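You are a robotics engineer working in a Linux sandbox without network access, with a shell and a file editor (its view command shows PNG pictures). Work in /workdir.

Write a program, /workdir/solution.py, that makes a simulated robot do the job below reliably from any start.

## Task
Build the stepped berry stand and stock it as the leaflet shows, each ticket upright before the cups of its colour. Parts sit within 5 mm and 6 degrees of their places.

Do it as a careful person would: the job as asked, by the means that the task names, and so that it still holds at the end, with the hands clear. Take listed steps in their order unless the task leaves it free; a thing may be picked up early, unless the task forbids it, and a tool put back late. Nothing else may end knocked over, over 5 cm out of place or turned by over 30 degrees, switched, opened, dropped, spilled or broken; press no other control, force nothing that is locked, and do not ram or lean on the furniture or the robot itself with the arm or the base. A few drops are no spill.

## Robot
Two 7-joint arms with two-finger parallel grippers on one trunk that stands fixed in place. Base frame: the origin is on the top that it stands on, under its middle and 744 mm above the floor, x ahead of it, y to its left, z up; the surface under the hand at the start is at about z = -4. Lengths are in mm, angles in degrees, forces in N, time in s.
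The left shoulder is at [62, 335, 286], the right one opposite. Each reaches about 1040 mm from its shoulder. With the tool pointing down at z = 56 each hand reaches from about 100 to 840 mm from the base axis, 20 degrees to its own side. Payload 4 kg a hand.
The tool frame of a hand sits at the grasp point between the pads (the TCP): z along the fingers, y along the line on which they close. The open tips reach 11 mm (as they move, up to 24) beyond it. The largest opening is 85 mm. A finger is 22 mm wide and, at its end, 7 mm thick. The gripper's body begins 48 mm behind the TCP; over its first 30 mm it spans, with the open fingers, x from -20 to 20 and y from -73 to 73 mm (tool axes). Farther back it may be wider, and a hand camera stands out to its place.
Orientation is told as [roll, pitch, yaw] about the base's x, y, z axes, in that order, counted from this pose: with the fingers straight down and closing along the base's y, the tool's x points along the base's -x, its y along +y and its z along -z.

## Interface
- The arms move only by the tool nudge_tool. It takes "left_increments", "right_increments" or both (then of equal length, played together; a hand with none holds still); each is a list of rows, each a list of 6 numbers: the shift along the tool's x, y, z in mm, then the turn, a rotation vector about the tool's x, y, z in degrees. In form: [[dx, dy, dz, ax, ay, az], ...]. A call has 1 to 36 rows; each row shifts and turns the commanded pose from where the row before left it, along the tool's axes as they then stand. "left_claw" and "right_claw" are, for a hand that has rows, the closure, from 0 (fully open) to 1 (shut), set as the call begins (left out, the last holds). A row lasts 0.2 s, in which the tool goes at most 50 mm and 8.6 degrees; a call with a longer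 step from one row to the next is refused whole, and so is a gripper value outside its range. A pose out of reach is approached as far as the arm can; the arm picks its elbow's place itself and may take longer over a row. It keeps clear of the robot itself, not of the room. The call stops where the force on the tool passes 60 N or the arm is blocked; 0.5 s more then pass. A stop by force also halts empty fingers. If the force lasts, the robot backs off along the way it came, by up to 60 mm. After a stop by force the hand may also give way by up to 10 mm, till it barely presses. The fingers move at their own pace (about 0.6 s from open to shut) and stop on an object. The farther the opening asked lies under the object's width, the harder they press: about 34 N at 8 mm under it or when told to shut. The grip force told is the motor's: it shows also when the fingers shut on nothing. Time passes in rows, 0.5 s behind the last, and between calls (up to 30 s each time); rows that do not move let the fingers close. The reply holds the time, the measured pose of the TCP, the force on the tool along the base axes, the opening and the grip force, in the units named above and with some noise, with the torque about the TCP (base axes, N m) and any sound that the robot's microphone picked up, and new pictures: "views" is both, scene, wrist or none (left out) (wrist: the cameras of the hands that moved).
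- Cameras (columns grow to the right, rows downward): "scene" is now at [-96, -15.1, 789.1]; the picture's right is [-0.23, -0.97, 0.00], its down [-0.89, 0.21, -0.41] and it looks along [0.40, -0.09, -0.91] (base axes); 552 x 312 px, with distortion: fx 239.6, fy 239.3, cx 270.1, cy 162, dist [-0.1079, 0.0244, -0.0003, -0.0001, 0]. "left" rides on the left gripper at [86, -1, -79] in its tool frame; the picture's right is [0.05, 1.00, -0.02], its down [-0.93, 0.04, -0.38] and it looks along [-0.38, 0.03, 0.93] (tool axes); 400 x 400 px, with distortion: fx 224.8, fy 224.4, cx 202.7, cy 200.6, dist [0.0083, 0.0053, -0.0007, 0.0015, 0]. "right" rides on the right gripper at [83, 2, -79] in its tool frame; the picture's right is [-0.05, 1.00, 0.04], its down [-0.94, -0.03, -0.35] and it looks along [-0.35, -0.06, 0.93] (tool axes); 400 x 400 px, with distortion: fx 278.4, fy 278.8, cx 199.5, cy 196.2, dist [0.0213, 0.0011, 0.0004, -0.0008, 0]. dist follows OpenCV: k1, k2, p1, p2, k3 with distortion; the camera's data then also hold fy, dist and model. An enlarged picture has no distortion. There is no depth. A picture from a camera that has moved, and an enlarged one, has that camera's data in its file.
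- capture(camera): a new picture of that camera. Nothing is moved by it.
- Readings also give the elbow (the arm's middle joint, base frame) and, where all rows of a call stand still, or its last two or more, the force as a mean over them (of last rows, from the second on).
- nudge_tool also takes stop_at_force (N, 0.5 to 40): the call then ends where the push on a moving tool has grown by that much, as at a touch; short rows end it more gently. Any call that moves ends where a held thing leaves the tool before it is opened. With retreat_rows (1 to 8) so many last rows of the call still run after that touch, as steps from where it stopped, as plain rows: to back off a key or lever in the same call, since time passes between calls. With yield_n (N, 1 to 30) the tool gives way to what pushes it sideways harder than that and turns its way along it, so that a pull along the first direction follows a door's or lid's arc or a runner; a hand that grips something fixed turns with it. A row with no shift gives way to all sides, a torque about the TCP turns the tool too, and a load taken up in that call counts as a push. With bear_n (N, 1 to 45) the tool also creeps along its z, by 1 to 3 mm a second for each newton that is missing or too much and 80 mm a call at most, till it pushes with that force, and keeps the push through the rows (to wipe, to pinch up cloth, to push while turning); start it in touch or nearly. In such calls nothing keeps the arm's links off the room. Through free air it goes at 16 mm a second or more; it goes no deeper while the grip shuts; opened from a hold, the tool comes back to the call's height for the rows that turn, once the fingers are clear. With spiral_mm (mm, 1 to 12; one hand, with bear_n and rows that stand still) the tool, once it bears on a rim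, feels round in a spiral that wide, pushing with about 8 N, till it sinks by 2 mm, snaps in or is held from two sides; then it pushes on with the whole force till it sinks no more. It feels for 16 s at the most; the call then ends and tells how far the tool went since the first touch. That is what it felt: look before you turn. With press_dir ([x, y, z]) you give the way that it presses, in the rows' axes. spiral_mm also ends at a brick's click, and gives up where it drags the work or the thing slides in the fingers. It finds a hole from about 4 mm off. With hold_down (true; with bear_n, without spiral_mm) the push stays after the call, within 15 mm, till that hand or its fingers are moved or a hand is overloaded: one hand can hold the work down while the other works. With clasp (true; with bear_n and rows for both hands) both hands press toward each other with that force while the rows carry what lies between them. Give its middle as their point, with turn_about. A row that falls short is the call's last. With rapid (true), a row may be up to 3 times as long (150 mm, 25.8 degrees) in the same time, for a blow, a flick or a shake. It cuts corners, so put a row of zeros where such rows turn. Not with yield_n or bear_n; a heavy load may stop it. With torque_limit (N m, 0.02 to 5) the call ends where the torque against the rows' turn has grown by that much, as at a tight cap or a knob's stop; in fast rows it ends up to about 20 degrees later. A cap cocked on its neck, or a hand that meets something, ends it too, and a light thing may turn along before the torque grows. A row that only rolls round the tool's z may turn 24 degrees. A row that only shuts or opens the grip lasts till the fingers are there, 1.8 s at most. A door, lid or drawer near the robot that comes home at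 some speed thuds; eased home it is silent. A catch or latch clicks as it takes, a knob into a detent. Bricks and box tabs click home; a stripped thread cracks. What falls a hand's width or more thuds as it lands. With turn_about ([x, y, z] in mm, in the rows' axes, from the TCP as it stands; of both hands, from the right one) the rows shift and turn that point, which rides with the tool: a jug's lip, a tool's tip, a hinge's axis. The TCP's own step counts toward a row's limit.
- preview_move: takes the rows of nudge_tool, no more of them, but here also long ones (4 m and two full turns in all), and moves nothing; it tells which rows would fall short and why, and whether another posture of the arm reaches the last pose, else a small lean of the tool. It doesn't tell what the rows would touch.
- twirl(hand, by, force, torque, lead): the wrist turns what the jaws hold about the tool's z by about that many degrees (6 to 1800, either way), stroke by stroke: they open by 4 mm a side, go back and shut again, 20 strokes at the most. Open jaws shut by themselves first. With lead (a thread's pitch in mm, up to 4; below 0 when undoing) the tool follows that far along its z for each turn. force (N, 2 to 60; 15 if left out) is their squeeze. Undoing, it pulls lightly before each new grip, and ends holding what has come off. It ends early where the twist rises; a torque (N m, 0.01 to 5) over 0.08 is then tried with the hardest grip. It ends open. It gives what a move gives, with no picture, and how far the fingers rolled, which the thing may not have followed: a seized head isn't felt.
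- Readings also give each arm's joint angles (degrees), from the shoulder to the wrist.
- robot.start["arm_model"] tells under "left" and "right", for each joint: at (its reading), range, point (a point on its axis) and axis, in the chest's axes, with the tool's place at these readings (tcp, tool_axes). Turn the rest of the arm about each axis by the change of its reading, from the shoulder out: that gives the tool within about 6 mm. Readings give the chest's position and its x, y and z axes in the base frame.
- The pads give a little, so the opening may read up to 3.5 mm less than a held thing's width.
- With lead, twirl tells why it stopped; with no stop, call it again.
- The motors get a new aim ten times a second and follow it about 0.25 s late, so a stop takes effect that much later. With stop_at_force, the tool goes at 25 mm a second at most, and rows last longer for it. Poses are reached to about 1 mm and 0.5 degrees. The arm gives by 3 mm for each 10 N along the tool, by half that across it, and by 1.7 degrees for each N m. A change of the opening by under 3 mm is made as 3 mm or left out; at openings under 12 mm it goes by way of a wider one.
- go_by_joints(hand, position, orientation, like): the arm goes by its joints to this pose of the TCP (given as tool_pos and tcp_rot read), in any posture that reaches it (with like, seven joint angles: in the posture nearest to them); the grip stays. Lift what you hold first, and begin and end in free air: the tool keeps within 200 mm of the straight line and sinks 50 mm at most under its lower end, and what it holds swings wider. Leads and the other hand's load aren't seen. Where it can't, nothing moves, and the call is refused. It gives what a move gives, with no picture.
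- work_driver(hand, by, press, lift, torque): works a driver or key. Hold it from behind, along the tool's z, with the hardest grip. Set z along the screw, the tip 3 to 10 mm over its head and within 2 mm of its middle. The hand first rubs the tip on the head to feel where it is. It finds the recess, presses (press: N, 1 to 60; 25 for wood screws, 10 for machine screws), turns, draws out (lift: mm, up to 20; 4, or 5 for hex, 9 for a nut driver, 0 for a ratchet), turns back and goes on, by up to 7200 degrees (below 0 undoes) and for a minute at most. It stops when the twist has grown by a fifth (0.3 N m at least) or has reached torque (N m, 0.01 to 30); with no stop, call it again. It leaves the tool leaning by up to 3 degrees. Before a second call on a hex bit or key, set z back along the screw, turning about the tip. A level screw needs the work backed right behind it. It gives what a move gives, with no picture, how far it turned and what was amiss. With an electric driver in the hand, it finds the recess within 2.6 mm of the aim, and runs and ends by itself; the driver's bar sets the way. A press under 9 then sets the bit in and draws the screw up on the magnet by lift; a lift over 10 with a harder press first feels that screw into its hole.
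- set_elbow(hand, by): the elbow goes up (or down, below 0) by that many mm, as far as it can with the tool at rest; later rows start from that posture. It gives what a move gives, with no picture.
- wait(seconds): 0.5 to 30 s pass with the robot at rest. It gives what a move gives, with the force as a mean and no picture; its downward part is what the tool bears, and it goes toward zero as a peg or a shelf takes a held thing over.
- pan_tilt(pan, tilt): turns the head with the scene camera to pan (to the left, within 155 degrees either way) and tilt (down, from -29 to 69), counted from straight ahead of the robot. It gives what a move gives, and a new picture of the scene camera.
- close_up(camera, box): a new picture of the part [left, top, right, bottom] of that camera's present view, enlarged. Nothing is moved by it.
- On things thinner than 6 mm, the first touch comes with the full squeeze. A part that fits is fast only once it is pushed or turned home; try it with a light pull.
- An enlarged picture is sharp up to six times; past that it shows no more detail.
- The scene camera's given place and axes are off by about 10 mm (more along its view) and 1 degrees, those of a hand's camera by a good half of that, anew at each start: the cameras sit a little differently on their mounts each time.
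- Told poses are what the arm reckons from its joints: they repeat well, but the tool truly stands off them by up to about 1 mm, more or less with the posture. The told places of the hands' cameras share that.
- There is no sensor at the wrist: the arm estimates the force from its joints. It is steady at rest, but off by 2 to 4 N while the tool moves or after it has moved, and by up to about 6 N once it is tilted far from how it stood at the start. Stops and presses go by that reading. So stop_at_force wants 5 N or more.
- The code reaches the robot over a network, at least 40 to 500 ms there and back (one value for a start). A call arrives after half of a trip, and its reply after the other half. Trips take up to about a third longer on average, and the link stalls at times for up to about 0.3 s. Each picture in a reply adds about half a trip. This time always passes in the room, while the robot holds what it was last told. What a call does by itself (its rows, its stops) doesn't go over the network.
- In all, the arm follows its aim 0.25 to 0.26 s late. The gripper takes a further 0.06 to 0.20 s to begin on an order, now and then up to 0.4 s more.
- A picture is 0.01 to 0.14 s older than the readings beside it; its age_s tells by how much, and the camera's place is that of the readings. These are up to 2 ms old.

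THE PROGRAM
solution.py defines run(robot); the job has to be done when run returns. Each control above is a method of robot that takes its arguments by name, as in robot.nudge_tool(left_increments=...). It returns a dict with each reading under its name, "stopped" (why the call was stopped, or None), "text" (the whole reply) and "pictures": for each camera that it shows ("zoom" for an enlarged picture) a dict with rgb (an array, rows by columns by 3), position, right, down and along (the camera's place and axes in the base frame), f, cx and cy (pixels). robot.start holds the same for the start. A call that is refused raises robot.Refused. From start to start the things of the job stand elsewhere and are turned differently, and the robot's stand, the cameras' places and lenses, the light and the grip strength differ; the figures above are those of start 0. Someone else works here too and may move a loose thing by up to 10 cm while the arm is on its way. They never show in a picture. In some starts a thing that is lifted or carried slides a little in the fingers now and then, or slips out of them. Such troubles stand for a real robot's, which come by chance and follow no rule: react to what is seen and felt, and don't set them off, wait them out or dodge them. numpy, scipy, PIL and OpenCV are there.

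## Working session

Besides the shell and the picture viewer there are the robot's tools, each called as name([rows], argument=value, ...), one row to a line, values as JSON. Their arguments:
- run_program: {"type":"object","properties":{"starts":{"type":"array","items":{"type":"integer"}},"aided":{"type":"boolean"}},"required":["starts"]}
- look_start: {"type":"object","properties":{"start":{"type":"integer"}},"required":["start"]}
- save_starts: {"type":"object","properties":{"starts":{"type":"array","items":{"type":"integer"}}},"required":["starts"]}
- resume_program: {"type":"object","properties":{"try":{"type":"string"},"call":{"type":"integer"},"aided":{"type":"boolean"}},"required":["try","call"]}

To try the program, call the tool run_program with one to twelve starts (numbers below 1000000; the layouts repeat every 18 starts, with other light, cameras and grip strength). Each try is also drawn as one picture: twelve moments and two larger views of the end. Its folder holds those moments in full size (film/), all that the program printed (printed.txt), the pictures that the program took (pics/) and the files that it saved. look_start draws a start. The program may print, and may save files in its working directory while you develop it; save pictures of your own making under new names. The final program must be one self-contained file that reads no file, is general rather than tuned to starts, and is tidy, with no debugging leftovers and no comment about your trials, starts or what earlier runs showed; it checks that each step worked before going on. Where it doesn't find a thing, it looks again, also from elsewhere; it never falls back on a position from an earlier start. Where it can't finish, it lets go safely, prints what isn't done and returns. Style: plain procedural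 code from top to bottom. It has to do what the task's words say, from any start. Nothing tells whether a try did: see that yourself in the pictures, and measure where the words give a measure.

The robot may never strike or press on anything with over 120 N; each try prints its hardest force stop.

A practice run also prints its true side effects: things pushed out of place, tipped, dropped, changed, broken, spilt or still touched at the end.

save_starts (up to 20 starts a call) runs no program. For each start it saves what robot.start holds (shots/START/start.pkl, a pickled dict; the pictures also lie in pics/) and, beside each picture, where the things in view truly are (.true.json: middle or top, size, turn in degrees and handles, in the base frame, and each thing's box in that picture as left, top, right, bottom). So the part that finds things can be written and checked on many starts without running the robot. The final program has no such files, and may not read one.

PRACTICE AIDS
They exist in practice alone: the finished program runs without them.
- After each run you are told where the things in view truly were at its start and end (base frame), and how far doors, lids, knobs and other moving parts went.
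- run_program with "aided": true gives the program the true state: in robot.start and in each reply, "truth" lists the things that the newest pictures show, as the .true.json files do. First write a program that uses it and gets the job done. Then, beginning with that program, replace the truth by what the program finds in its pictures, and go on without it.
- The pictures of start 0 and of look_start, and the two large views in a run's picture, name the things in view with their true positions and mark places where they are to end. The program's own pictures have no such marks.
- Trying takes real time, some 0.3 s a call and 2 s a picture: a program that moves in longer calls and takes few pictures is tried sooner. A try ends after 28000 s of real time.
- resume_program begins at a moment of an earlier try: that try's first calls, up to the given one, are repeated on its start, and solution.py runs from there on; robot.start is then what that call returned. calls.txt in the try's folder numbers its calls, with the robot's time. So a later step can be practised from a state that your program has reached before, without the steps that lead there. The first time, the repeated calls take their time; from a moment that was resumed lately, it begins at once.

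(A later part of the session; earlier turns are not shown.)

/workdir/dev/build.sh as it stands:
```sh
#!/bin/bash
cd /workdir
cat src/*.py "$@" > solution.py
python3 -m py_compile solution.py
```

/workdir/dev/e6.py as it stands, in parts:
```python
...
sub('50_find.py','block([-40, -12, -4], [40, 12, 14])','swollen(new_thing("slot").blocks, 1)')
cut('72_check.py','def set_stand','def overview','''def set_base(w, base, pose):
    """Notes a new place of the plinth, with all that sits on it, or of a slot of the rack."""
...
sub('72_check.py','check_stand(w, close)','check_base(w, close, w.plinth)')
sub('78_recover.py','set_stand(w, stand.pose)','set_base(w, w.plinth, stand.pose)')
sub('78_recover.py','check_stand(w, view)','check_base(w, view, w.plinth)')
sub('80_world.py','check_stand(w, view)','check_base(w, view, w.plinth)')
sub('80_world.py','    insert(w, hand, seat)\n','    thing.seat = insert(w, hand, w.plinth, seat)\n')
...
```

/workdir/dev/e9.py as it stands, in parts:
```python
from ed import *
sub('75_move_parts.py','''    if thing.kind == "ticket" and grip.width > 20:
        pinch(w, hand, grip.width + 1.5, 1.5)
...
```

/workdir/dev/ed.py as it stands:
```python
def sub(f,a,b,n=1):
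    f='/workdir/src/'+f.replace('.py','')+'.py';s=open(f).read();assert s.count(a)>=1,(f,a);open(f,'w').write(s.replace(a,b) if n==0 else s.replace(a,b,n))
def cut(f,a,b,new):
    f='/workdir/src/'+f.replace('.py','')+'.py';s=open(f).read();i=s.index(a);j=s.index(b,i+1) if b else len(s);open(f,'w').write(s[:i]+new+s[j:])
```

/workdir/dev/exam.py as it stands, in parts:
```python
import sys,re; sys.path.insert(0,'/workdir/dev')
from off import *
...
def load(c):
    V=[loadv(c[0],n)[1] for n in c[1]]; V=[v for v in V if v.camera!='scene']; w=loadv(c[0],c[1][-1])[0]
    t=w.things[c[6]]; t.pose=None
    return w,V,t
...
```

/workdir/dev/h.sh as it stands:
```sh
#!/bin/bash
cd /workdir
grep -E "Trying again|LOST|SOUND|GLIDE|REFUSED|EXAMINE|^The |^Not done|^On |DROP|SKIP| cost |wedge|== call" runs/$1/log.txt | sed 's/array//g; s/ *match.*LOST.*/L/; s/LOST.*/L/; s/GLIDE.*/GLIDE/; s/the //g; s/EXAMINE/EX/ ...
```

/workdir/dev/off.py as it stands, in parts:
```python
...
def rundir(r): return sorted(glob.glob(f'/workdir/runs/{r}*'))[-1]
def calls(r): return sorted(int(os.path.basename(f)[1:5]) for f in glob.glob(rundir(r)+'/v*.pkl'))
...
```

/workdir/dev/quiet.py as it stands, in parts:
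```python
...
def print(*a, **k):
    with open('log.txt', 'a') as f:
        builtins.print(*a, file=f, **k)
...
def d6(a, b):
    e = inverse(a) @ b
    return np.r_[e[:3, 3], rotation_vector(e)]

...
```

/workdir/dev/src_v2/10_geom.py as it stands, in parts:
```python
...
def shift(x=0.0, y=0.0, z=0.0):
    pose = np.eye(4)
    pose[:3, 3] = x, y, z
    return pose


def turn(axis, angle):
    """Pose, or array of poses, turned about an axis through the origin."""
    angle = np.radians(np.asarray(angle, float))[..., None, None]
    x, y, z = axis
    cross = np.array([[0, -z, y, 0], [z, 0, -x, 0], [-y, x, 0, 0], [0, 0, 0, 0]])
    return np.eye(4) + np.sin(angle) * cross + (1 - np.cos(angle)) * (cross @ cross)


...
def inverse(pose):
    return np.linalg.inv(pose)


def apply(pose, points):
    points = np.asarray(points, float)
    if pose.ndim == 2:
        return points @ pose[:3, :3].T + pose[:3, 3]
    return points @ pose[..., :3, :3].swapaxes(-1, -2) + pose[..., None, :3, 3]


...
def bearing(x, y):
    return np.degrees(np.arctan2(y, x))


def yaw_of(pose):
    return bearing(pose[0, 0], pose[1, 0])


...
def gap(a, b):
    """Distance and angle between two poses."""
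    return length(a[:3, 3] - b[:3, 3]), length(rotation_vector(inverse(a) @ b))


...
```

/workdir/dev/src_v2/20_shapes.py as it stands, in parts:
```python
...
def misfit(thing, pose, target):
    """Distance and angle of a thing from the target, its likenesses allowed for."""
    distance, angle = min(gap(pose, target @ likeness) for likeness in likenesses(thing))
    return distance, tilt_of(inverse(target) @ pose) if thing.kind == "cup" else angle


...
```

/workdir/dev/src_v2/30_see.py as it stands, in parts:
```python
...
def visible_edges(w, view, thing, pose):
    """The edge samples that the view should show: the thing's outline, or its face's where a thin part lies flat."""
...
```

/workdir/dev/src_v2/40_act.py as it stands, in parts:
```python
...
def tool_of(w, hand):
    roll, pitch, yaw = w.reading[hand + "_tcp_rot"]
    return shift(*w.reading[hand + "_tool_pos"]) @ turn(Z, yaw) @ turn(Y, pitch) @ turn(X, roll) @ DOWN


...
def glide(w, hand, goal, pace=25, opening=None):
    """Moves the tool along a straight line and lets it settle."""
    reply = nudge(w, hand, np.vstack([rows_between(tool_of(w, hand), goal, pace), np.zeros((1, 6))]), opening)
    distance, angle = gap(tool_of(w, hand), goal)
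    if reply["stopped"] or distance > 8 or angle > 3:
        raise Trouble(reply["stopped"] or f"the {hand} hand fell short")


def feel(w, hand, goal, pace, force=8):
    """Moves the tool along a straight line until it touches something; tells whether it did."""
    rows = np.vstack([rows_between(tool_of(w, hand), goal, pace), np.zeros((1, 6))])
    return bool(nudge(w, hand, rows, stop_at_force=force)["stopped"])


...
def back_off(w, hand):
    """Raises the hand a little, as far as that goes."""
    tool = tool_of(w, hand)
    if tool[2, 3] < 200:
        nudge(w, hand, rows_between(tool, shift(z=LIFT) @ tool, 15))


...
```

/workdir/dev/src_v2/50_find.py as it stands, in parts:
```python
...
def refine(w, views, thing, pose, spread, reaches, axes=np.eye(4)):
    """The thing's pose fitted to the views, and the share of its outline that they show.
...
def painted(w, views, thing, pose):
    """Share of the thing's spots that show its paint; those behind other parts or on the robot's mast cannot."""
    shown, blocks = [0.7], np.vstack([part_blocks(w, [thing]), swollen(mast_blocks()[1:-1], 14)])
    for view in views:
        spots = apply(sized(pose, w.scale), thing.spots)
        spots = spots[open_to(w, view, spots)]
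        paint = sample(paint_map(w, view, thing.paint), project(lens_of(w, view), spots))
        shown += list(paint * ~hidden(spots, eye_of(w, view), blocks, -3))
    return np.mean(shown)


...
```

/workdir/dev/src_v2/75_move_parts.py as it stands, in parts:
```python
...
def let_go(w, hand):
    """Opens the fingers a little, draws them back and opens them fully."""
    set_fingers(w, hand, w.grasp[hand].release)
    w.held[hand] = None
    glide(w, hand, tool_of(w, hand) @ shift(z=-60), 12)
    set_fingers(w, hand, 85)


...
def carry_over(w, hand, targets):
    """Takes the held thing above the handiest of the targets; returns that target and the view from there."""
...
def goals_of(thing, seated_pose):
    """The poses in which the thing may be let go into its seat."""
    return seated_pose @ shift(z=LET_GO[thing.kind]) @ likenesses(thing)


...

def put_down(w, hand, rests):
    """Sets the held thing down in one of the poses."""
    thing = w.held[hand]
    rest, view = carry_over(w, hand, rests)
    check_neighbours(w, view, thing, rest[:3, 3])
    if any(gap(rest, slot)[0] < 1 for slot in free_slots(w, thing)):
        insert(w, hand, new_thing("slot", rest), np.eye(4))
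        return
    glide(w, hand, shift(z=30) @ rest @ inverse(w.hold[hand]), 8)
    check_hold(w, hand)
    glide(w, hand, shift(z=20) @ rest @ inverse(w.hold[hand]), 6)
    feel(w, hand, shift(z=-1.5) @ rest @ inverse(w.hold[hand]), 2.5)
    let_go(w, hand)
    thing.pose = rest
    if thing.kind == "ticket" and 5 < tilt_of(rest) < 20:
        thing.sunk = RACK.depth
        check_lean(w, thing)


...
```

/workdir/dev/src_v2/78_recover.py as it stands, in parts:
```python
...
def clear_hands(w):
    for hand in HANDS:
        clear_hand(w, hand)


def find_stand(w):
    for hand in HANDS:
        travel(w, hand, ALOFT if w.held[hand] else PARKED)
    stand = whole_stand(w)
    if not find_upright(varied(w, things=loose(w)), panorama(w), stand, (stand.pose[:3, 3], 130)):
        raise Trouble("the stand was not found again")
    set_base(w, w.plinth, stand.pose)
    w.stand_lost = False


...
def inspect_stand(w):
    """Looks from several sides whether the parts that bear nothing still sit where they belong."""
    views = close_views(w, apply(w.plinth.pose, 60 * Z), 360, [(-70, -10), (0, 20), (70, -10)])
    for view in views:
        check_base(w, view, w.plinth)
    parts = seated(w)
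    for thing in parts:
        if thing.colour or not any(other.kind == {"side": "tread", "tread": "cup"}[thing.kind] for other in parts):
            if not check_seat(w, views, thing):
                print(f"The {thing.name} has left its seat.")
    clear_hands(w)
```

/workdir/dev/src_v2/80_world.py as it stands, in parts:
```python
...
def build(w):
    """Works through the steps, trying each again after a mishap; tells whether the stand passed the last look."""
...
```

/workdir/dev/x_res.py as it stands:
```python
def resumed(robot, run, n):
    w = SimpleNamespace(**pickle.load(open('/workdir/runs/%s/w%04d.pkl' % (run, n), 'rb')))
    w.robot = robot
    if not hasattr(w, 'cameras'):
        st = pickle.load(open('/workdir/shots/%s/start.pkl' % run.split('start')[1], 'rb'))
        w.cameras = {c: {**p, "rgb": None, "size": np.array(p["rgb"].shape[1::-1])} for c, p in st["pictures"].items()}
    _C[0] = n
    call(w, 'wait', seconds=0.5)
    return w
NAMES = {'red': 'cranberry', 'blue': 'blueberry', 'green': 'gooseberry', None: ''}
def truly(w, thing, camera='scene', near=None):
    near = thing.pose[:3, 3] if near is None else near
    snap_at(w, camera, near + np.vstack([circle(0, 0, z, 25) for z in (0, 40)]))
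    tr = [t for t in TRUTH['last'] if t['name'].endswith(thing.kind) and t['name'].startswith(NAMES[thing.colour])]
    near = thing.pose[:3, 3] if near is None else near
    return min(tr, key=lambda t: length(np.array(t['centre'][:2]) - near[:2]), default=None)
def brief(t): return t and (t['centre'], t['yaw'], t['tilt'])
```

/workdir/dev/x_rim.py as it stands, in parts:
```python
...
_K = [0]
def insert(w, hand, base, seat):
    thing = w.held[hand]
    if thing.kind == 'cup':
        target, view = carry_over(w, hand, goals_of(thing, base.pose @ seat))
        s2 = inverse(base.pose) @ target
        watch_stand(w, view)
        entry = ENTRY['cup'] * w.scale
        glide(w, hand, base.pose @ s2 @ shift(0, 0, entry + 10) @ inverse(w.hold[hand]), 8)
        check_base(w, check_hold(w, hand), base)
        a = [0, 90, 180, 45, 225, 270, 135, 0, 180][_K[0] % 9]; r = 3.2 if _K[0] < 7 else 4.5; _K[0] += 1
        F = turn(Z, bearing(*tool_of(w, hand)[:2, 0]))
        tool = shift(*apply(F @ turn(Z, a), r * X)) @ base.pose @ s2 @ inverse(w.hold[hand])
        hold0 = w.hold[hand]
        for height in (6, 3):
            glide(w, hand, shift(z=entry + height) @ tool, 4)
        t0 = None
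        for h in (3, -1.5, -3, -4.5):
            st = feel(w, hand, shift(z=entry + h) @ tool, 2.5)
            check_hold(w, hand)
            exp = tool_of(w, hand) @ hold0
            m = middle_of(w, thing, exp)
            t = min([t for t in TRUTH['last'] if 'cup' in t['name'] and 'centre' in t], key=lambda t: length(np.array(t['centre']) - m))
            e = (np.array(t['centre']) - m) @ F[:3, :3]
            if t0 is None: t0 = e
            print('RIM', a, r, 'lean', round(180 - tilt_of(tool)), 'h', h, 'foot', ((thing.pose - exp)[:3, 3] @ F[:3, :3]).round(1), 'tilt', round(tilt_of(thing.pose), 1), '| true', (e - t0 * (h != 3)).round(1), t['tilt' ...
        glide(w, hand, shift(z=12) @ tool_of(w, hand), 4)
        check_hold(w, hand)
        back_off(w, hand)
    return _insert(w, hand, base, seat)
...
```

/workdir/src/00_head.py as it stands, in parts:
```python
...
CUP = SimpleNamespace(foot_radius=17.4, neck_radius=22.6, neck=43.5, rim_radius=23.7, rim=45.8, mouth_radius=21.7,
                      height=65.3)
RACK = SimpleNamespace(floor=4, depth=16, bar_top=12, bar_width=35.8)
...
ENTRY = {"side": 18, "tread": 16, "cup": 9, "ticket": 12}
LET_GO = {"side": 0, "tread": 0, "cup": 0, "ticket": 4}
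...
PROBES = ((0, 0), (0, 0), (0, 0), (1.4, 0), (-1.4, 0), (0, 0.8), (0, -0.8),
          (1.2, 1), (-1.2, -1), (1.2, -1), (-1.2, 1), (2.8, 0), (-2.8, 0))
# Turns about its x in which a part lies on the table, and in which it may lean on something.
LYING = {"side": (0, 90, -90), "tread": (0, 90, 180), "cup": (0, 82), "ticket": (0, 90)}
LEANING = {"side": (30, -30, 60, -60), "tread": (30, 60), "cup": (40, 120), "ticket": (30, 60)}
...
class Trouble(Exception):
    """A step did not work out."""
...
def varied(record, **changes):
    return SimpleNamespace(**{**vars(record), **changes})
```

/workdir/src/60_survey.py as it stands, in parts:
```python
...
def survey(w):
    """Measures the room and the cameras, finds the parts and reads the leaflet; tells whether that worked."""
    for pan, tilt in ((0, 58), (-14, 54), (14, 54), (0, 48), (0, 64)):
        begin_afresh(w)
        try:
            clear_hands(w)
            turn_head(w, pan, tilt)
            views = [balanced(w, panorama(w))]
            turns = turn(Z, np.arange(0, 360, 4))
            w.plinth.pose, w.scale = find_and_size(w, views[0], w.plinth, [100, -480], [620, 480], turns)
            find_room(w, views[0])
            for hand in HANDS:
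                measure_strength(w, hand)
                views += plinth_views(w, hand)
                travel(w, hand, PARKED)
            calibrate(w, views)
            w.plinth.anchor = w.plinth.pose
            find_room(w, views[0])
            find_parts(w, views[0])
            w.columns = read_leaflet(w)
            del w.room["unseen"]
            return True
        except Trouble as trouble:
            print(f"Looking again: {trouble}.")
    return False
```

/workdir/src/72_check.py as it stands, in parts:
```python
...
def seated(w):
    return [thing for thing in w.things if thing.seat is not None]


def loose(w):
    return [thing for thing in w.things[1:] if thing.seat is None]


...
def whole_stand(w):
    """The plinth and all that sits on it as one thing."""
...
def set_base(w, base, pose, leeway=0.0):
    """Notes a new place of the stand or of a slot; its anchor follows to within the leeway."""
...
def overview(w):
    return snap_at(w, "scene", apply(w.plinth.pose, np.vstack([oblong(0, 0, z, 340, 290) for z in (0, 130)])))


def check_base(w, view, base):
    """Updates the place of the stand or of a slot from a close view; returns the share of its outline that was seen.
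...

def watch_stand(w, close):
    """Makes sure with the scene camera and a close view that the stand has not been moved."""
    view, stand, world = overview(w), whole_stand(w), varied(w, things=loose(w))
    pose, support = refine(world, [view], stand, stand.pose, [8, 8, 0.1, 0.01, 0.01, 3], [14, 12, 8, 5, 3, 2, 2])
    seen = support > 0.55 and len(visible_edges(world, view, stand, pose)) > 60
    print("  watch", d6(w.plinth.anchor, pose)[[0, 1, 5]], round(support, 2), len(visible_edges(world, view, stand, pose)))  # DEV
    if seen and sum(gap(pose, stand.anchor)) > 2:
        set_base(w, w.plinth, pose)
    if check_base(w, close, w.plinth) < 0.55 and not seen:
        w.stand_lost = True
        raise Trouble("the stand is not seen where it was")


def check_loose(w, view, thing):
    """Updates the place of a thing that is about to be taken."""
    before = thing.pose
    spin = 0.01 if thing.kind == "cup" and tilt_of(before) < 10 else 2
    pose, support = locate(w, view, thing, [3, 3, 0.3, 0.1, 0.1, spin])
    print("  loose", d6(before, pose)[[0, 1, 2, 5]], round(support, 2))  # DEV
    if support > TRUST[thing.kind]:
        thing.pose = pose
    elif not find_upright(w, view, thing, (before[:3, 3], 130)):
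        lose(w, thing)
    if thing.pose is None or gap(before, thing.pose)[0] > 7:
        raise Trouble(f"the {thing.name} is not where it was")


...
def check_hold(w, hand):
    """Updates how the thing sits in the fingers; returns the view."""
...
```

resume_program(try="068_start2007", call=226, aided=true)

```text
start 2007: the program ran to its end; ended at 1502 s after 914 calls; force stops 0; side effects: none; picture: runs/070_start2007/film.png
truly, at the start (base frame, mm): grooved plinth middle [294.0, 150.0, 14.0], turned -90.0 degrees; stepped side middle [496.0, 464.0, 61.0], turned 102.0 degrees; stepped side middle [545.0, 474.0, 61.0], turned 102.0 degrees; cup tread middle [118.0, 518.0, 4.0], turned -139.0 degrees; cup tread middle [286.0, 525.0, 4.0], turned -93.0 degrees; cup tread middle [387.0, 523.0, 4.0], turned -99.0 degrees; cranberry cup middle [123.0, 87.0, 30.0], turned -117.0 degrees; cranberry cup middle [217.0, -112.0, 30.0], turned -162.0 degrees; cranberry cup middle [567.0, -165.0, 30.0], turned -98.0 degrees; cranberry ticket middle [416.0, -132.0, 21.0], turned -91.0 degrees; blueberry cup middle [307.0, -75.0, 30.0], turned -162.0 degrees; blueberry cup middle [530.0, -277.0, 30.0], turned -33.0 degrees; blueberry cup middle [212.0, -281.0, 30.0], turned -98.0 degrees; blueberry ticket middle [417.0, -58.0, 21.0], turned 89.0 degrees; gooseberry cup middle [247.0, -216.0, 30.0], turned -10.0 degrees; gooseberry cup middle [524.0, -39.0, 30.0], turned -6.0 degrees
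truly, at the end (base frame, mm): grooved plinth middle [293.0, 150.0, 14.0], turned -90.0 degrees; stepped side middle [306.0, 274.0, 61.0], turned 0.0 degrees; stepped side middle [303.0, 26.0, 61.0], turned 0.0 degrees; cup tread middle [370.0, 149.0, 109.0], turned 89.0 degrees; cup tread middle [305.0, 151.0, 77.0], turned 90.0 degrees; cup tread middle [239.0, 151.0, 45.0], turned 89.0 degrees; cranberry cup middle [372.0, 223.0, 140.0], turned -171.0 degrees; cranberry cup middle [239.0, 226.0, 76.0], turned 19.0 degrees; cranberry cup middle [305.0, 226.0, 108.0], turned -180.0 degrees; cranberry ticket middle [416.0, -132.0, 21.0], turned -91.0 degrees; blueberry cup middle [305.0, 150.0, 108.0], turned 51.0 degrees; blueberry cup middle [238.0, 152.0, 76.0], turned 132.0 degrees; blueberry cup middle [370.0, 150.0, 140.0], turned -169.0 degrees; blueberry ticket middle [417.0, -58.0, 21.0], turned 89.0 degrees; gooseberry cup middle [370.0, 74.0, 140.0], turned -33.0 degrees; gooseberry cup middle [303.0, 76.0, 108.0], turned -48.0 degrees
True
```

```bash
cd /workdir; grep -E "^RIM|^  in |Trying" runs/070_start2007/log.txt | sed 's/  */ /g'
```

```text
RIM 0 3.2 lean 24 h 3 foot [0. 0. 0.] tilt 0.4 | true [ 0.5 0.1 -1.3] 0 f 1.6 False
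RIM 0 3.2 lean 24 h -1.5 foot [ 0.4 -0. 0.5] tilt 0.3 | true [ 0.4 -1. 1.4] 1 f 2.1 False
RIM 0 3.2 lean 24 h -3 foot [0.5 0. 2.3] tilt 2.2 | true [-0.8 -0.8 2.9] 2 f 1.5 False
RIM 0 3.2 lean 24 h -4.5 foot [ 0.8 -0. 2.9] tilt 3.8 | true [-0.8 -0.9 3.9] 4 f 2.3 False
 in [ 0.57 -1.22 0.69 -0.54 0.59 0.22]
RIM 90 3.2 lean 24 h 3 foot [-0.4 -0. 0. ] tilt 0.5 | true [-0.1 -0.9 -1.1] 0 f 1.4 False
RIM 90 3.2 lean 24 h -1.5 foot [-0. 0. 0.] tilt 0.5 | true [0.3 1.2 0.8] 2 f 2.4 False
RIM 90 3.2 lean 24 h -3 foot [-0. 0. 1.8] tilt 0.1 | true [0.3 1.6 2.6] 4 f 1.6 False
RIM 90 3.2 lean 24 h -4.5 foot [-0.5 0. 3.8] tilt 0.2 | true [-0.4 1.6 3.5] 5 f 2.2 False
 in [ 0.82 1.23 0.89 1.95 -0.07 -0. ]
RIM 180 3.2 lean 25 h 3 foot [-0.4 0. 0. ] tilt 0.5 | true [ 0.2 -0.3 -0.6] 0 f 1.7 False
RIM 180 3.2 lean 25 h -1.5 foot [-0. -0. 0.5] tilt 0.0 | true [1. 0.2 0. ] 1 f 2.2 False
RIM 180 3.2 lean 25 h -3 foot [-0. -0. 0.5] tilt 0.0 | true [1. 0.3 0.1] 1 f 2.1 False
RIM 180 3.2 lean 25 h -4.5 foot [ 0. -0. 0.3] tilt 0.0 | true [0.9 0.1 0.1] 1 f 2.1 False
 in [ 0.01 0.24 -0.13 0.02 0.34 0.46]
RIM 45 3.2 lean 24 h 3 foot [0.4 0. 0.3] tilt 0.6 | true [ 0.6 0.9 -0. ] 0 f 1.5 False
RIM 45 3.2 lean 24 h -1.5 foot [-0.4 -0. 0.3] tilt 1.1 | true [-0.3 -1.1 -0.4] 1 f 1.6 False
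RIM 45 3.2 lean 24 h -3 foot [-1.6 -0. 0.5] tilt 1.9 | true [-0.4 -1.1 -0.8] 1 f 1.6 False
RIM 45 3.2 lean 24 h -4.5 foot [-1.2 -0. 0.3] tilt 1.4 | true [-0.1 -0.8 -0.6] 1 f 1.1 False
 in [ 0.91 -0.31 -0.19 0.66 -0.92 -0.01]
RIM 225 3.2 lean 24 h 3 foot [ 0. 0. -0.] tilt 0.4 | true [ 0.6 1. -0.9] 0 f 2.5 False
RIM 225 3.2 lean 24 h -1.5 foot [ 0. -0. -0.3] tilt 0.4 | true [-0. -0.5 0.2] 0 f 2.3 False
RIM 225 3.2 lean 24 h -3 foot [ 0. -0. 0.2] tilt 0.2 | true [-0.2 -0.4 0.2] 1 f 2.6 False
RIM 225 3.2 lean 24 h -4.5 foot [ 0.4 -0. 0.5] tilt 0.3 | true [ 0.1 -0.7 0.5] 1 f 2.6 False
 in [ 0.9 0.81 -0.72 0.02 -0.9 0.07]
RIM 270 3.2 lean 24 h 3 foot [-0.5 -0. 0. ] tilt 0.1 | true [-0.3 -0.5 -0.9] 0 f 1.8 False
RIM 270 3.2 lean 24 h -1.5 foot [-0. 0. 0.] tilt 0.4 | true [0.4 1. 0.6] 0 f 1.2 False
RIM 270 3.2 lean 24 h -3 foot [-0. 0. 0.5] tilt 0.4 | true [0.8 0. 0.2] 1 f 1.7 False
RIM 270 3.2 lean 24 h -4.5 foot [-0.4 -0. 0.3] tilt 0.8 | true [0.6 0.1 0.1] 1 f 1.9 False
 in [-0.07 0.1 -0.15 -0.21 -0.04 0.3 ]
RIM 135 3.2 lean 24 h 3 foot [ 0. 0. -0.5] tilt 0.2 | true [-34.5 -66.4 -13.6] 0 f 3.0 False
RIM 135 3.2 lean 24 h -1.5 foot [ 0. 0. -0.2] tilt 0.4 | true [ 0.4 -1.1 5.1] 0 f 2.9 False
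RIM 135 3.2 lean 24 h -3 foot [ 0.4 -0. 0. ] tilt 0.5 | true [-0. -0.2 6.3] 0 f 2.8 False
RIM 135 3.2 lean 24 h -4.5 foot [-0. 0. 0.3] tilt 0.4 | true [-0.2 -1.1 8.5] 0 f 2.6 False
 in [-0.46 -0.64 -0.92 -0.27 -0.01 -0.28]
RIM 0 4.5 lean 24 h 3 foot [-0.5 -0. -0.8] tilt 0.1 | true [-0.6 -0.1 -0.7] 0 f 1.7 False
RIM 0 4.5 lean 24 h -1.5 foot [-0. -0. 0.] tilt 0.4 | true [0.1 0.1 0.3] 1 f 1.6 False
RIM 0 4.5 lean 24 h -3 foot [-0.5 0. -0.7] tilt 0.5 | true [-0.3 -0.4 0.3] 1 f 1.5 False
RIM 0 4.5 lean 24 h -4.5 foot [ 0. 0. -1.] tilt 0.1 | true [-0.1 -0. -0.6] 2 f 1.5 False
 in [-0.66 0.14 -1.49 0.59 0.16 -0.19]
RIM 180 4.5 lean 24 h 3 foot [-0. 0. 0.3] tilt 0.1 | true [ 0.6 0.4 -0.3] 0 f 3.1 False
RIM 180 4.5 lean 24 h -1.5 foot [-1.2 -0. 0.5] tilt 1.5 | true [ 0.1 -0.3 0.1] 0 f 3.0 False
RIM 180 4.5 lean 24 h -3 foot [-1.6 -0. 1.3] tilt 2.0 | true [-0.3 -0.5 0.6] 2 f 3.2 False
RIM 180 4.5 lean 24 h -4.5 foot [-1.6 -0. 3.5] tilt 2.0 | true [ 1.1 -0.5 4. ] 3 f 2.5 False
 in [ 0.37 -0.28 -0.7 -0.16 0.05 0.06]
```

```bash
cd /workdir && cat > /tmp/ed3.py <<'E'
import sys; sys.path.insert(0,'/workdir/dev')
from ed import *
cut('75_move_parts','def insert(','def put_down','''def sinks_in(w, hand, aim):
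    """Lowers the held thing to the aim, a cup in two stages lest it swing far round; tells whether it got there."""
    thing, tool = w.held[hand], aim @ inverse(w.hold[hand])
    entry, free = ENTRY[thing.kind] * w.scale, LET_GO[thing.kind]
    for height in (entry + 6, entry + 3):
        glide(w, hand, shift(z=height) @ tool, 4)
    for height in [entry - 5.5] * (thing.kind == "cup") + [free - 1]:
        feel(w, hand, shift(z=height) @ tool, 2.5)
        check_hold(w, hand)
        distance, angle = misfit(thing, thing.pose, aim @ shift(z=max(height, free)))
        print("  in", d6(aim, thing.pose))  # DEV
        if distance > 0.42 * (entry - free) or angle > (5 if thing.colour else 2.5):
            return False
    return True


def insert(w, hand, base, seat):
    """Sets the held thing into a seat of the base; returns the seat turned the way in which the thing went in."""
    thing, grasp = w.held[hand], w.grasp[hand]
    planned, aside = None, np.zeros(2)
    for attempt, (x, y) in enumerate(CUP_PROBES if thing.kind == "cup" else PROBES):
        grasp.slid |= attempt == 2 and grasp.edge_on
        swung = attempt > 0 and gap(planned, w.hold[hand])[1] > 10
        if swung:
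            back_off(w, hand)
        if attempt == 0 or grasp.slid or swung:
            target, view = carry_over(w, hand, goals_of(thing, base.pose @ seat))
            seat, planned = inverse(base.pose) @ target @ shift(z=-LET_GO[thing.kind]), w.hold[hand]
            if base is w.plinth:
                watch_stand(w, view)
        glide(w, hand, base.pose @ seat @ shift(x, y, ENTRY[thing.kind] * w.scale + 10) @ inverse(w.hold[hand]), 8)
        check_base(w, check_hold(w, hand), base)
        if grasp.slid and attempt % 3 < 2:
            continue
        aim = shift(*aside) @ base.pose @ seat @ shift(x, y)
        thing.sunk = RACK.depth * (base is not w.plinth)
        if sinks_in(w, hand, aim):
            let_go(w, hand)
            thing.pose = base.pose @ seat
            return seat
        thing.sunk = 0
        if thing.kind == "cup":  # a foot that catches on the pocket's edge swings further out
            aside -= np.clip((thing.pose - aim)[:2, 3], -1.6, 1.6)
            print("  aside", aside)  # DEV
        glide(w, hand, shift(z=8) @ tool_of(w, hand), 4)
    raise Trouble(f"the {thing.name} did not go into its seat")


''')
sub('00_head','''(2.8, 0), (-2.8, 0))
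''','''(2.8, 0), (-2.8, 0))
CUP_PROBES = ((0, 0), (0, 0), (2, 0), (-2, 0), (0, 2), (0, -2))
''')
sub('78_recover','''    for view in views:
        check_base(w, view, w.plinth)
    parts = seated(w)''','''    clear_hands(w)
    for view in views[:1]:
        watch_stand(w, view)
    for view in views[1:]:
        check_base(w, view, w.plinth)
    parts = seated(w)''')
sub('78_recover','''has left its seat.")
    clear_hands(w)
''','''has left its seat.")
''')
E
python3 /tmp/ed3.py; grep -n "def shift" -A4 src/10_geom.py; dev/h.sh 068_start123457 60 | cut -c1-330 | sed -n 7,24p; grep -h "^  watch" runs/068_start200*/log.txt runs/070*/log.txt | awk '{print $(NF-1)}' | sort -n | head -5 | tr '\n' ' '
```

```text
3:def shift(x=0.0, y=0.0, z=0.0):
4-    pose = np.eye(4)
5-    pose[:3, 3] = x, y, z
6-    return pose
7-
@ 217|red cup right cost 2 lean 24 [ 282 -499 -5]| slid 2 wedge 3 2 3 False|
@ 288|red cup right cost 2 lean 24 [ 635 -371 -5]| slid 2 wedge 3 2 2 False|T:red cup is not in its seat.|
@ 368| EX red cup (([416.75, 35.31, 105]), 19) 0.91|red cup left cost 2 lean 5 [427 35 74]| slid 21 wedge 3 2 2 True| slid 21 wedge 3 2 3 True|T:fingers did not get hold of red cup.|
@ 473| EX red cup (([420.23, 34.55, 105]), 19) 0.85|red cup left cost 8 lean 42 [431 34 74]| slid 19 wedge 2 1 3 True| slid 18 wedge 2 1 2 True|T:fingers did not get hold of red cup.|
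@ 586|The red cup has left its seat.| EX red cup (([424.65, 32.65, 105]), 17) 0.85| EX red cup (([362.77, 32.15, 70 ]), 1) 0.85|red cup left cost 2 lean 7 [434 33 74]| slid 15 wedge 1 0 6 True| slid 15 wedge 1 0 5 True|T:fingers did not get hold of red cup.|
@ 707| EX red cup (([427.69, 30 , 105]), 18) 0.86|red cup left cost 11 lean 6 [437 30 74]| slid 2 wedge 1 0 5 False| slid 19 wedge 2 1 3 True|T:fingers did not get hold of red cup.|
@ 846| EX red cup (([432.54, 28.08, 105]), 21) 0.87|red cup right cost 11 lean 26 [444 28 75]| slid 2 wedge 1 1 0 False| slid 1 wedge 2 1 1 False|T:fingers did not get hold of red cup.|
@ 993|The tread has left its seat.|The tread has left its seat.|The tread has left its seat.| EX tread (([369.55, -38.74, 47]), 0) 0.74| EX tread (([497.15, -41.01, 110]), 1) 0.93| EX tread (([369.57, -38.73, 47]), 1) 0.75| EX tread (([369.62, -38.57, 47]), 0) 0.77| EX tread (([368 , -38.34, 37]), 175) 0.79| EX tread (([434.01, 
@ 1429| plinth 0.25T:stand was not found again.|
@ 1443| plinth 0.28T:stand was not found again.|
@ 1454| plinth 0.25T:stand was not found again.|
@ 1465| plinth 0.27T:stand was not found again.|
@ 1476| plinth 0.23T:stand was not found again.|
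@ 1487| plinth 0.52T:stand was not found again.|
@ 1498| plinth 0.29T:stand was not found again.|Not done: tread, tread, tread, red cup, red cup, red cup, bl|
0.0 0.61 0.64 0.76 0.76 
```

```bash
cd /workdir && cat > /tmp/ed4.py <<'E'
import sys; sys.path.insert(0,'/workdir/dev')
from ed import *
cut('72_check','def watch_stand(','def check_loose','''def follow_stand(w):
    """Updates the stand's place with the scene camera if it has been moved a little; tells whether it was seen."""
    view, stand, world = overview(w), whole_stand(w), varied(w, things=loose(w))
    pose, support = refine(world, [view], stand, stand.pose, [8, 8, 0.1, 0.01, 0.01, 3], [14, 12, 8, 5, 3, 2, 2])
    seen = support > 0.55 and len(visible_edges(world, view, stand, pose)) > 60
    print("  watch", d6(w.plinth.anchor, pose)[[0, 1, 5]], round(support, 2), len(visible_edges(world, view, stand, pose)))  # DEV
    if seen and sum(gap(pose, stand.anchor)) > 2:
        set_base(w, w.plinth, pose)
    return seen


def watch_stand(w, close):
    """Makes sure with the scene camera and a close view that the stand is still where it is thought to be."""
    seen = follow_stand(w)
    if check_base(w, close, w.plinth) < 0.55 and not seen:
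        w.stand_lost = True
        raise Trouble("the stand is not seen where it was")


''')
sub('80_world','''        find_stand(w)
    for hand''','''        find_stand(w)
    else:
        follow_stand(w)
    for hand''')
E
python3 /tmp/ed4.py; grep -B3 -A3 "^  watch.* 0.0 " runs/068_start200*/log.txt runs/070*/log.txt | cut -c1-120; cat > dev/x_rim.py <<'E'
_insert = insert
_E = {}
def insert(w, hand, base, seat):
    thing = w.held[hand]
    if thing.kind != 'cup': return _insert(w, hand, base, seat)
    key = tuple(seat[:3, 3].round())
    if key not in _E:
        k = len(_E); a = [0, 180, 90, 30, 200, 270][k % 6]; r = [4.5, 5.5, 4.5, 5.5, 6, 5][k % 6]
        carry_over(w, hand, goals_of(thing, base.pose @ seat))
        _E[key] = apply(turn(Z, bearing(*tool_of(w, hand)[:2, 0]) + a - yaw_of(base.pose)), r * X)
        print('RIM', a, r, 'world', base.pose[:3, :3] @ _E[key])
    return shift(*-_E[key]) @ _insert(w, hand, base, shift(*_E[key]) @ seat)
_open_steps = open_steps
def run(robot):
    w = resumed(robot, '068_start2007', 226)
    global open_steps
    open_steps = lambda w: [s for s in _open_steps(w) if 'ticket' not in s[0] and 'green' not in s[0]]
    builtins.print(build(w))
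E
dev/build.sh dev/quiet.py dev/x_res.py dev/x_rim.py
```

```text
runs/068_start2003/log.txt-  grip -0.1 73.4
runs/068_start2003/log.txt-  board 1.0  held [-0.02  0.25 -0.01  0.03  0.    0.07] 3.6 73.3
runs/068_start2003/log.txt-  board 1.0  held [-0.03 -0.51 -0.   -0.01  0.   -0.02] 3.6 73.5
runs/068_start2003/log.txt:  watch [ 0.69 -0.1  -0.03] 0.0 11
runs/068_start2003/log.txt-  stand [-1.61 -0.31  0.71  0.04] 0.81
runs/068_start2003/log.txt-  board 1.0  held [-0.01 -0.16 -0.   -0.01  0.   -0.  ] 3.6 73.4
runs/068_start2003/log.txt-  stand [-0.46  0.03  0.55  0.11] 0.9
```

resume_program(try="068_start2007", call=226, aided=true)

```text
start 2007: the program ran to its end; ended at 3837 s after 2524 calls; force stops 0; side effects: none; picture: runs/071_start2007/film.png
truly, at the start (base frame, mm): grooved plinth middle [294.0, 150.0, 14.0], turned -90.0 degrees; stepped side middle [496.0, 464.0, 61.0], turned 102.0 degrees; stepped side middle [545.0, 474.0, 61.0], turned 102.0 degrees; cup tread middle [118.0, 518.0, 4.0], turned -139.0 degrees; cup tread middle [286.0, 525.0, 4.0], turned -93.0 degrees; cup tread middle [387.0, 523.0, 4.0], turned -99.0 degrees; cranberry cup middle [123.0, 87.0, 30.0], turned -117.0 degrees; cranberry cup middle [217.0, -112.0, 30.0], turned -162.0 degrees; cranberry cup middle [567.0, -165.0, 30.0], turned -98.0 degrees; cranberry ticket middle [416.0, -132.0, 21.0], turned -91.0 degrees; blueberry cup middle [307.0, -75.0, 30.0], turned -162.0 degrees; blueberry cup middle [530.0, -277.0, 30.0], turned -33.0 degrees; blueberry cup middle [212.0, -281.0, 30.0], turned -98.0 degrees; blueberry ticket middle [417.0, -58.0, 21.0], turned 89.0 degrees; gooseberry cup middle [247.0, -216.0, 30.0], turned -10.0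 degrees; gooseberry cup middle [524.0, -39.0, 30.0], turned -6.0 degrees
truly, at the end (base frame, mm): grooved plinth middle [293.0, 150.0, 14.0], turned -90.0 degrees; stepped side middle [305.0, 274.0, 61.0], turned 0.0 degrees; stepped side middle [303.0, 26.0, 61.0], turned 0.0 degrees; cup tread middle [370.0, 149.0, 109.0], turned 90.0 degrees; cup tread middle [303.0, 149.0, 77.0], turned 90.0 degrees; cup tread middle [238.0, 150.0, 45.0], turned 90.0 degrees; cranberry cup middle [370.0, 224.0, 140.0], turned -116.0 degrees; cranberry cup middle [239.0, 224.0, 76.0], turned 88.0 degrees; cranberry cup middle [303.0, 224.0, 108.0], turned -178.0 degrees; cranberry ticket middle [416.0, -132.0, 21.0], turned -91.0 degrees; blueberry cup middle [302.0, 148.0, 108.0], turned -106.0 degrees; blueberry cup middle [237.0, 148.0, 76.0], turned -7.0 degrees; blueberry cup middle [369.0, 147.0, 140.0], turned -124.0 degrees; blueberry ticket middle [417.0, -58.0, 21.0], turned 89.0 degrees; gooseberry cup middle [247.0, -216.0, 30.0], turned -10.0 degrees; gooseberry cup middle [524.0, -39.0, 30.0], turned -6.0 degrees
True
```

```bash
cd /workdir; grep -E "^RIM|^  in |Trying|aside|seat " runs/07[1-9]_start2007/log.txt | sed 's/  */ /g; s/\(\.[0-9]\)[0-9]*\([] ]\)/\1\2/g' | tr '\n' '|' | sed 's/RIM/\nRIM/g'
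```

```text
RIM 0 4.5 world [4.2 1.5 0. ]| in [ 1.5 0.7 7.4 2.2 -3.2 0.0]| aside [-1.6 -0.1]| in [-1.0 -0.7 2.7 0.2 -0.0 0.0]| in [-3.6 -1.8 -0.2 -1.4 2.0 -0.0]| aside [0. 0.2]| in [-3.0 -1.6 8.0 0.6 -0.7 -0.1]| aside [1.6 0.7]| in [ 4.0 2.9 6.9 4.2 -7.1 -0.1]| aside [ 0. -0.5]| in [ 10.8 6.0 -15.9 3.6 -6.5 0.2]| aside [1.6 1.0]| in [ 0.9 0.4 3.4 -0.1 -0.3 -0.1]| in [-0.4 0.3 -0.6 -0.1 0.2 0.3]| seat red cup [ -1.4 -5.3 7.1 0.9 26.4 117.6] 0.9 85|Trying again: the red cup is not in its seat.| in [ 0.9 1.4 3.5 1.6 -0.7 0.0]| in [ 1. 2.0 0.6 2.7 -0.5 0.1]| seat red cup [ 1.5 -1.1 0.3 1.1 -0.4 0.0] 0.8 90|
RIM 180 5.5 world [-5.5 0. 0. ]| in [ 0.0 -1.1 6.5 -2.0 0.3 0.0]| in [-0.6 -1.1 5.6 -3.7 0.6 0.1]| aside [ 1.2 -0.4]| in [ 0.7 1.4 5.5 -0.7 0.4 -0.0]| in [0.3 1.6 1.4 0.0 0. 0.0]| seat red cup [-0.3 -0.3 1.3 -0.4 0.2 -0.0] 0.8 94|
RIM 90 4.5 world [1.5 4.2 0. ]| in [-1.7 -1.1 7.4 -1.4 2.1 0.1]| aside [ 1.6 -0.9]| in [ 0.7 0.5 8.1 0.7 -1.5 -0.1 ]| aside [ 0.7 -0.6]| in [ 0.0 -0.1 9.0 0.1 -0.1 0.0]| aside [ 0.8 -0.5]| in [-2.7 -1.4 4.7 0.0 -0.3 -0.0]| in [-2.2 -1.2 0.4 0.6 -0.5 -0.1 ]| seat red cup [ 0.3 -0.3 0.0 0.1 0.1 0. ] 0.1 86|Trying again: the red cup is not in its seat.| in [ 0.0 1.2 8.3 0.0 -0.4 -0.1]| aside [0.7 0.9]| in [-0.3 1.0 8.5 0.0 -0.4 -0.2 ]| aside [1.2 1.9]| in [-0.5 1.4 7.2 -0.7 -0.0 -0.1]| aside [1.7 3.4]| in [ 3.0 -7.1 3.2 -11. -3.7 -0.1]| aside [0.1 1.8]| in [ 4.1 -10.9 -17.6 -2.7 -0.9 -0.2]| aside [1.7 3.4]| in [ 4.5 -11.8 -18.2 -3.7 -1.3 0.4]| aside [3.3 5.0]|Trying again: the red cup did not go into its seat.| in [-0.1 0.1 2.5 0.5 0.5 0.3 ]| in [ 0.3 0.3 0.7 0.7 0.3 -0.2]| seat red cup [ 1.0 0.2 1.6 0.3 0.5 -0. ] 0.9 94|
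RIM 30 5.5 world [-2.7 -4.7 0. ]| in [ 0.2 0.1 8.3 0.3 -0.3 -0.0]| aside [-0.2 0.1]| in [-0.5 -0.4 8.1 0.0 0.1 0.4]| aside [ 0.3 -0.1 ]| in [-1.2 -1.0 7.7 0.0 -0.0 0.1]| aside [ 1.9 -0.6]| in [ 0.1 -0.3 3.3 -0.0 -0.0 0.2]| in [ 0.0 0.2 -0.6 0.0 -0.0 0.1]| seat blue cup [ 7.6 -4.0 6.5 9.8 -18.8 -120.0] 0.8 83|Trying again: the blue cup is not in its seat.| in [-0.3 -0.0 7.6 0.6 0.0 -0.0]| aside [-0.2 -0.2]| in [-0.1 0.1 7.9 0.3 -0.1 -0.0]| aside [-0.4 -0.2]| in [ 0.4 0.1 7.7 0.2 -0.1 -0.0]| aside [-0.1 0.1]| in [-3.4 6.3 6.2 7.6 4.0 -0.0]| aside [-1.7 1.7]|Trying again: the left hand fell short.| in [ 0.0 -0.8 2.9 -0. -0.0 0.1]| in [-1.1 0.0 -1.9 -0. -0.0 -0.3]| seat blue cup [-1.2 1.2 2.0 -0.8 0.2 -0. ] 1.0 94|
RIM 200 6 world [-6. 0.0 0. ]| in [ 0.4 -0.3 6.6 0.7 1.0 -0.2]| in [ 0.4 -0.1 5.6 2.3 2.8 0.3]| aside [-0.4 0.0]| in [ 0.8 -0.9 5.9 0.8 0.8 -0.1]| in [ 0.8 -1.5 5.0 1.9 2.8 -0.0]| aside [-1.5 1.4 ]| in [ 4.1 -2.8 8.4 1.1 0.9 0.0]| aside [-3.1 3. ]| in [ 2.8 -2.5 7.7 1.4 1.6 -0.2]| aside [-4.7 4.6 ]| in [ 0.0 -0.5 2.9 -1.1 -0.9 -0.1]| in [ 0.5 0.3 1.4 -0.3 -0.7 0.2]| seat blue cup [-1.3 3.5 9.2 26.5 11.9 59.0] 0.8 84|Trying again: the blue cup is not in its seat.| in [ 0.3 -0.6 6.8 -0.8 0.0 -0.0]| in [-0.3 -0.0 6.8 -2.6 -0.0 -0.0]| aside [-0.1 -0.3]| in [-0.7 1.3 6.8 -0.6 0.1 -0.1]| in [ 0.0 1.8 0.6 3.7 0.0 -0.2]| seat blue cup [ 1.7 3.0 5.1 -2.8 25.9 177.4] 0.5 95|Trying again: the blue cup is not in its seat.| in [ 0.3 -0.3 7.2 -0.3 -0.3 -0.3]| in [ 0.3 0.0 7.3 -2.5 -1.5 0.1]| aside [0.2 0.2]| in [-0.1 -0.2 6.6 -1.6 -0.5 -0.4]| in [ 3.6 -6.3 -14.5 -5.4 -3.3 0.0]| aside [ 1.8 -1.3]| in [-0.7 1.5 3.2 2.9 1.7 -0.1 ]| in [ -5.6 9.4 -17.7 13.2 7.7 -0.1 ]| aside [0.2 0.2]| in [-10.5 18. -16.6 15.7 9.4 -0.0]| aside [-1.3 1.8]| in [ 0.3 -0.1 3.1 -0.1 -0.1 0.1]| in [ 0.1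 -0.0 -0.4 -0.1 -0.1 0.1]| seat blue cup [-0.5 -0.2 -0.3 -0.0 0.0 -0.0] 0.3 84|Trying again: the blue cup is not in its seat.| seat red cup [-0.5 -2.2 -0.0 -0.8 0.4 -0.0] 0.8 209| seat blue cup [ 0.2 0.9 -0.1 -0.7 -1.2 -0.0] 0.9 271| seat red cup [ 1.0 -0.6 0.1 -0.1 -1.2 0. ] 0.6 191| seat red cup [ 1.2 -0.4 -0.0 0.7 -0.3 -0.0] 0.8 291| in [-0. 0.4 8.1 0.5 0.1 0.2]| aside [0.4 0.0]| in [ 1.0 -1.5 6.5 -1.1 -0.6 -0.2]| in [ 0.5 -2.1 6.5 -0.3 -0.0 0.2]| aside [-1.1 -0.7]| in [ 1.3 -1.0 5.2 -1.2 -1.1 0.2]| in [ 3.5 -3.3 -4.0 -5.0 -4.7 -0.0]| aside [-2.7 -2.3]| in [-0.5 0.8 6.7 0.8 0.9 -0.0]| in [ 0.3 -0.6 -5.4 -2.0 -2.0 -0.0]| aside [-3.2 -2.8 ]| in [ 2.1 -3.8 16.0 -0.9 -0.4 -0.0]| aside [-4.8 -4.4 ]| in [ 0.2 -0.6 9.7 1.9 1.6 -0.3]| aside [-5.5 -4.7]|Trying again: the blue cup did not go into its seat.| in [ 0.9 0.0 6.4 -0.2 -1.2 -0.0]| in [ 1.7 0.9 6.4 -0.0 -4.6 0.3]| aside [ 1.6 -0.0]| in [-1.0 0.1 4.7 -0.2 -0.5 0.0]| in [-1.1 0.1 0.8 0.2 -0.7 0.1]| seat blue cup [ 0.3 2.9 1.1 0.2 -0.5 -0.0] 0.9 95|
RIM 270 5 world [-2.5 -4.3 0. ]| in [ 0.6 0.4 8.1 0.3 -0.5 0.1]| aside [-0.7 0.3]| in [ 0.2 0.3 7.3 -0.1 -0.3 -0.1]| in [ 0.5 0.5 7.1 0.6 -0.8 0.3]| aside [-1.4 0.5]| in [ 3.8 2.6 6.3 2.8 -4.5 0.2]| aside [-3.0 2.1]| in [ 2.4 0.9 3.2 1.2 -2.7 -0.0]| in [ 1.5 1.6 -0.9 1.2 -2.7 -0.0]| seat blue cup [ 0.3 0.0 -0.2 0.1 -0.3 -0.0] 0.2 85|Trying again: the blue cup is not in its seat.|Trying again: the blue cup had to be slid into the open.| in [ 0.0 -0.4 3.4 -0.1 0.0 -0.0]| in [-0.6 0.0 0.8 0.3 0.2 -0.0]| seat blue cup [ 1.6 1.1 1.0 -0.4 -0.4 0.0] 0.9 88| seat red cup [-1.1 -2.3 -0.1 -0.8 0.7 -0.0] 0.8 184| seat blue cup [ 0.4 1.1 -0.4 -0.3 -1.2 0.0] 0.9 217| seat red cup [ 1.2 -0.5 -0.2 0.0 -1.0 0. ] 0.7 193| seat blue cup [ 1.4 0.0 -0.2 -0.2 0.7 0.1] 0.9 235| seat red cup [ 0.8 0.9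 -0.0 0.6 -0.3 0.0] 0.8 261| seat blue cup [ 1.3 1.2 -0.2 -1.1 -0.5 -0.0] 0.9 223|
```

```bash
cd /workdir && cat > /tmp/sl.py <<'E'
import sys; sys.path.insert(0,'/workdir/dev')
from off import *
r=sys.argv[1]; prev=None; s=''
for n in calls(r):
    v,d=pickle.load(open(rundir(r)+'/v%04d.pkl'%n,'rb')); h=v['camera']
    if h=='scene': continue
    i=d['held'][h]
    if i is None:
        if s.count(':')>2: print(s,'| free',n)
        s=''; continue
    rim=apply(d['hold'][h],CUP.rim*d['scale']*Z)
    s+=' %d:%.0f,%.0f/%.1f'%(n,rim[0],rim[2],d['reading'][h+'_grip_force']) if not s else ' :%.0f,%.0f/%.0f'%(rim[0],rim[2],d['reading'][h+'_grip_force'])
E
python3 /tmp/sl.py 071_start2007
```

```text
 284:-2,6/2.6 :-2,6/2 :-2,6/2 :-2,6/2 :-2,6/2 :-2,6/2 :-5,4/2 :-4,3/2 :-5,4/3 :-7,4/2 :-6,2/2 :-11,1/2 :-11,1/1 :-13,-1/1 :-14,-1/1 :-15,-1/1 :2,12/1 :-14,-2/0 :-14,-2/1 | free 363
 449:-1,8/2.3 :-1,8/2 :-1,8/2 :-1,8/2 | free 473
 523:-2,6/1.8 :-2,6/2 :-2,6/2 :-2,6/2 :-2,7/2 :-2,6/2 | free 549
 613:-2,7/2.0 :-2,7/2 :-2,7/2 :-2,7/2 :-2,7/2 :-2,7/3 :-3,3/3 :-2,0/2 :-3,2/2 :-2,0/2 | free 649
 699:-1,7/2.2 :-1,7/2 :-1,7/2 :-1,7/2 :-1,7/3 :-1,7/2 :-3,3/2 :-3,3/1 :-5,-1/2 :-5,-1/1 :-7,-5/2 :-7,-5/2 :-10,-5/2 | free 756
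 836:1,5/2.4 :1,5/2 :1,5/2 :2,6/2 | free 859
 904:1,6/2.4 :1,6/2 :0,7/3 :1,6/2 :1,6/2 :1,1/2 :1,1/2 :1,-4/3 :1,-4/2 :1,-7/1 :1,-8/2 :-1,-7/1 :-0,-10/2 :-0,-11/2 :2,13/2 :-0,-11/2 :3,13/2 :-0,-11/1 :-0,-11/2 | free 998
 1060:1,7/1.9 :1,7/3 :1,7/2 :1,7/2 :0,8/2 :-0,9/2 | free 1085
 1143:-1,7/1.7 :-1,7/2 :-1,7/2 :-1,7/3 :-1,7/2 :-1,7/2 :-4,3/2 :-4,3/2 :-6,-0/2 :-5,-1/2 :-9,-4/1 :-8,-5/1 :-8,-5/2 | free 1208
 1275:1,7/2.6 :1,8/2 :1,7/3 :0,7/3 | free 1292
 1344:-3,7/1.7 :-3,7/1 :-3,7/2 :-2,7/1 :-3,7/2 :-5,4/2 :-4,3/2 :-6,-1/2 :-6,-1/1 :-8,-4/1 :-8,-5/2 :-9,-7/1 :-12,-2/1 :-15,-1/2 :-13,-4/1 | free 1407
 1450:1,6/3.3 :1,6/3 :1,5/3 :2,4/2 :2,5/3 :1,6/3 | free 1468
 1528:-2,6/1.6 :-1,6/2 :-2,6/2 :-1,6/2 :-1,6/2 :-2,6/2 :-1,3/2 :-1,-1/1 :-2,-1/2 :-1,-3/2 :-0,-8/1 :-4,-3/2 :1,-9/1 :-4,-3/2 :0,-8/1 :-4,-3/1 :-4,-2/2 | free 1589
 1672:-1,6/1.8 :-1,6/2 :-1,7/2 :-1,6/2 | free 1695
 1744:-1,7/2.8 :-1,7/3 :-1,6/3 :-1,6/3 :-1,7/3 :-2,4/3 :-2,-2/2 :-3,-1/3 :-2,-4/3 | free 1772
 1865:-1,7/2.1 :-1,6/2 :-1,6/2 :-2,6/2 | free 1888
 1934:-1,7/2.8 :-1,7/3 :-1,6/3 :-1,7/3 :-1,7/3 :-2,4/2 :-2,-2/2 :-2,-2/2 :-2,-5/2 :1,11/1 :-4,-5/1 :-5,-4/2 :2,13/2 :2,13/2 :-12,-3/2 :3,15/2 :-11,-3/2 :-11,-3/1 | free 2013
 2104:1,6/1.4 :1,6/1 :1,6/2 :1,7/2 | free 2127
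 2187:1,10/3.0 :2,9/2 :1,10/2 :1,10/2 :1,10/2 :3,7/2 :3,7/3 :4,4/2 :8,1/2 :8,0/2 :9,-0/1 :7,2/2 :9,-1/2 :10,-4/2 :6,3/2 :3,10/2 :10,-2/2 :7,2/1 :10,-4/2 :2,11/2 :10,-2/2 :5,5/2 :10,-2/2 :9,0/2 | free 2269
 2317:-1,6/1.3 :-1,6/2 :-1,7/2 :-2,6/2 :-1,6/2 :-3,4/2 :-3,-2/2 :-3,0/1 :-2,-2/1 | free 2352
 2391:-2,7/2.1 :-2,7/2 :-2,7/2 :-2,6/2 :-2,6/2 :-2,6/2 :-3,3/2 :-4,3/2 :-5,0/2 :-7,-5/2 :-7,-5/2 :-8,-7/2 :-9,-6/2 :-9,-6/1 | free 2448
 2549:-1,7/1.8 :-1,7/2 :-1,7/2 :-1,7/2 | free 2575
 2630:-0,6/1.2 :-0,6/2 :-0,6/2 :-1,6/2 | free 2653
 2715:-2,11/3.3 :-2,11/3 :-2,11/3 :-2,11/3 :-2,11/3 :-2,11/3 | free 2734
```

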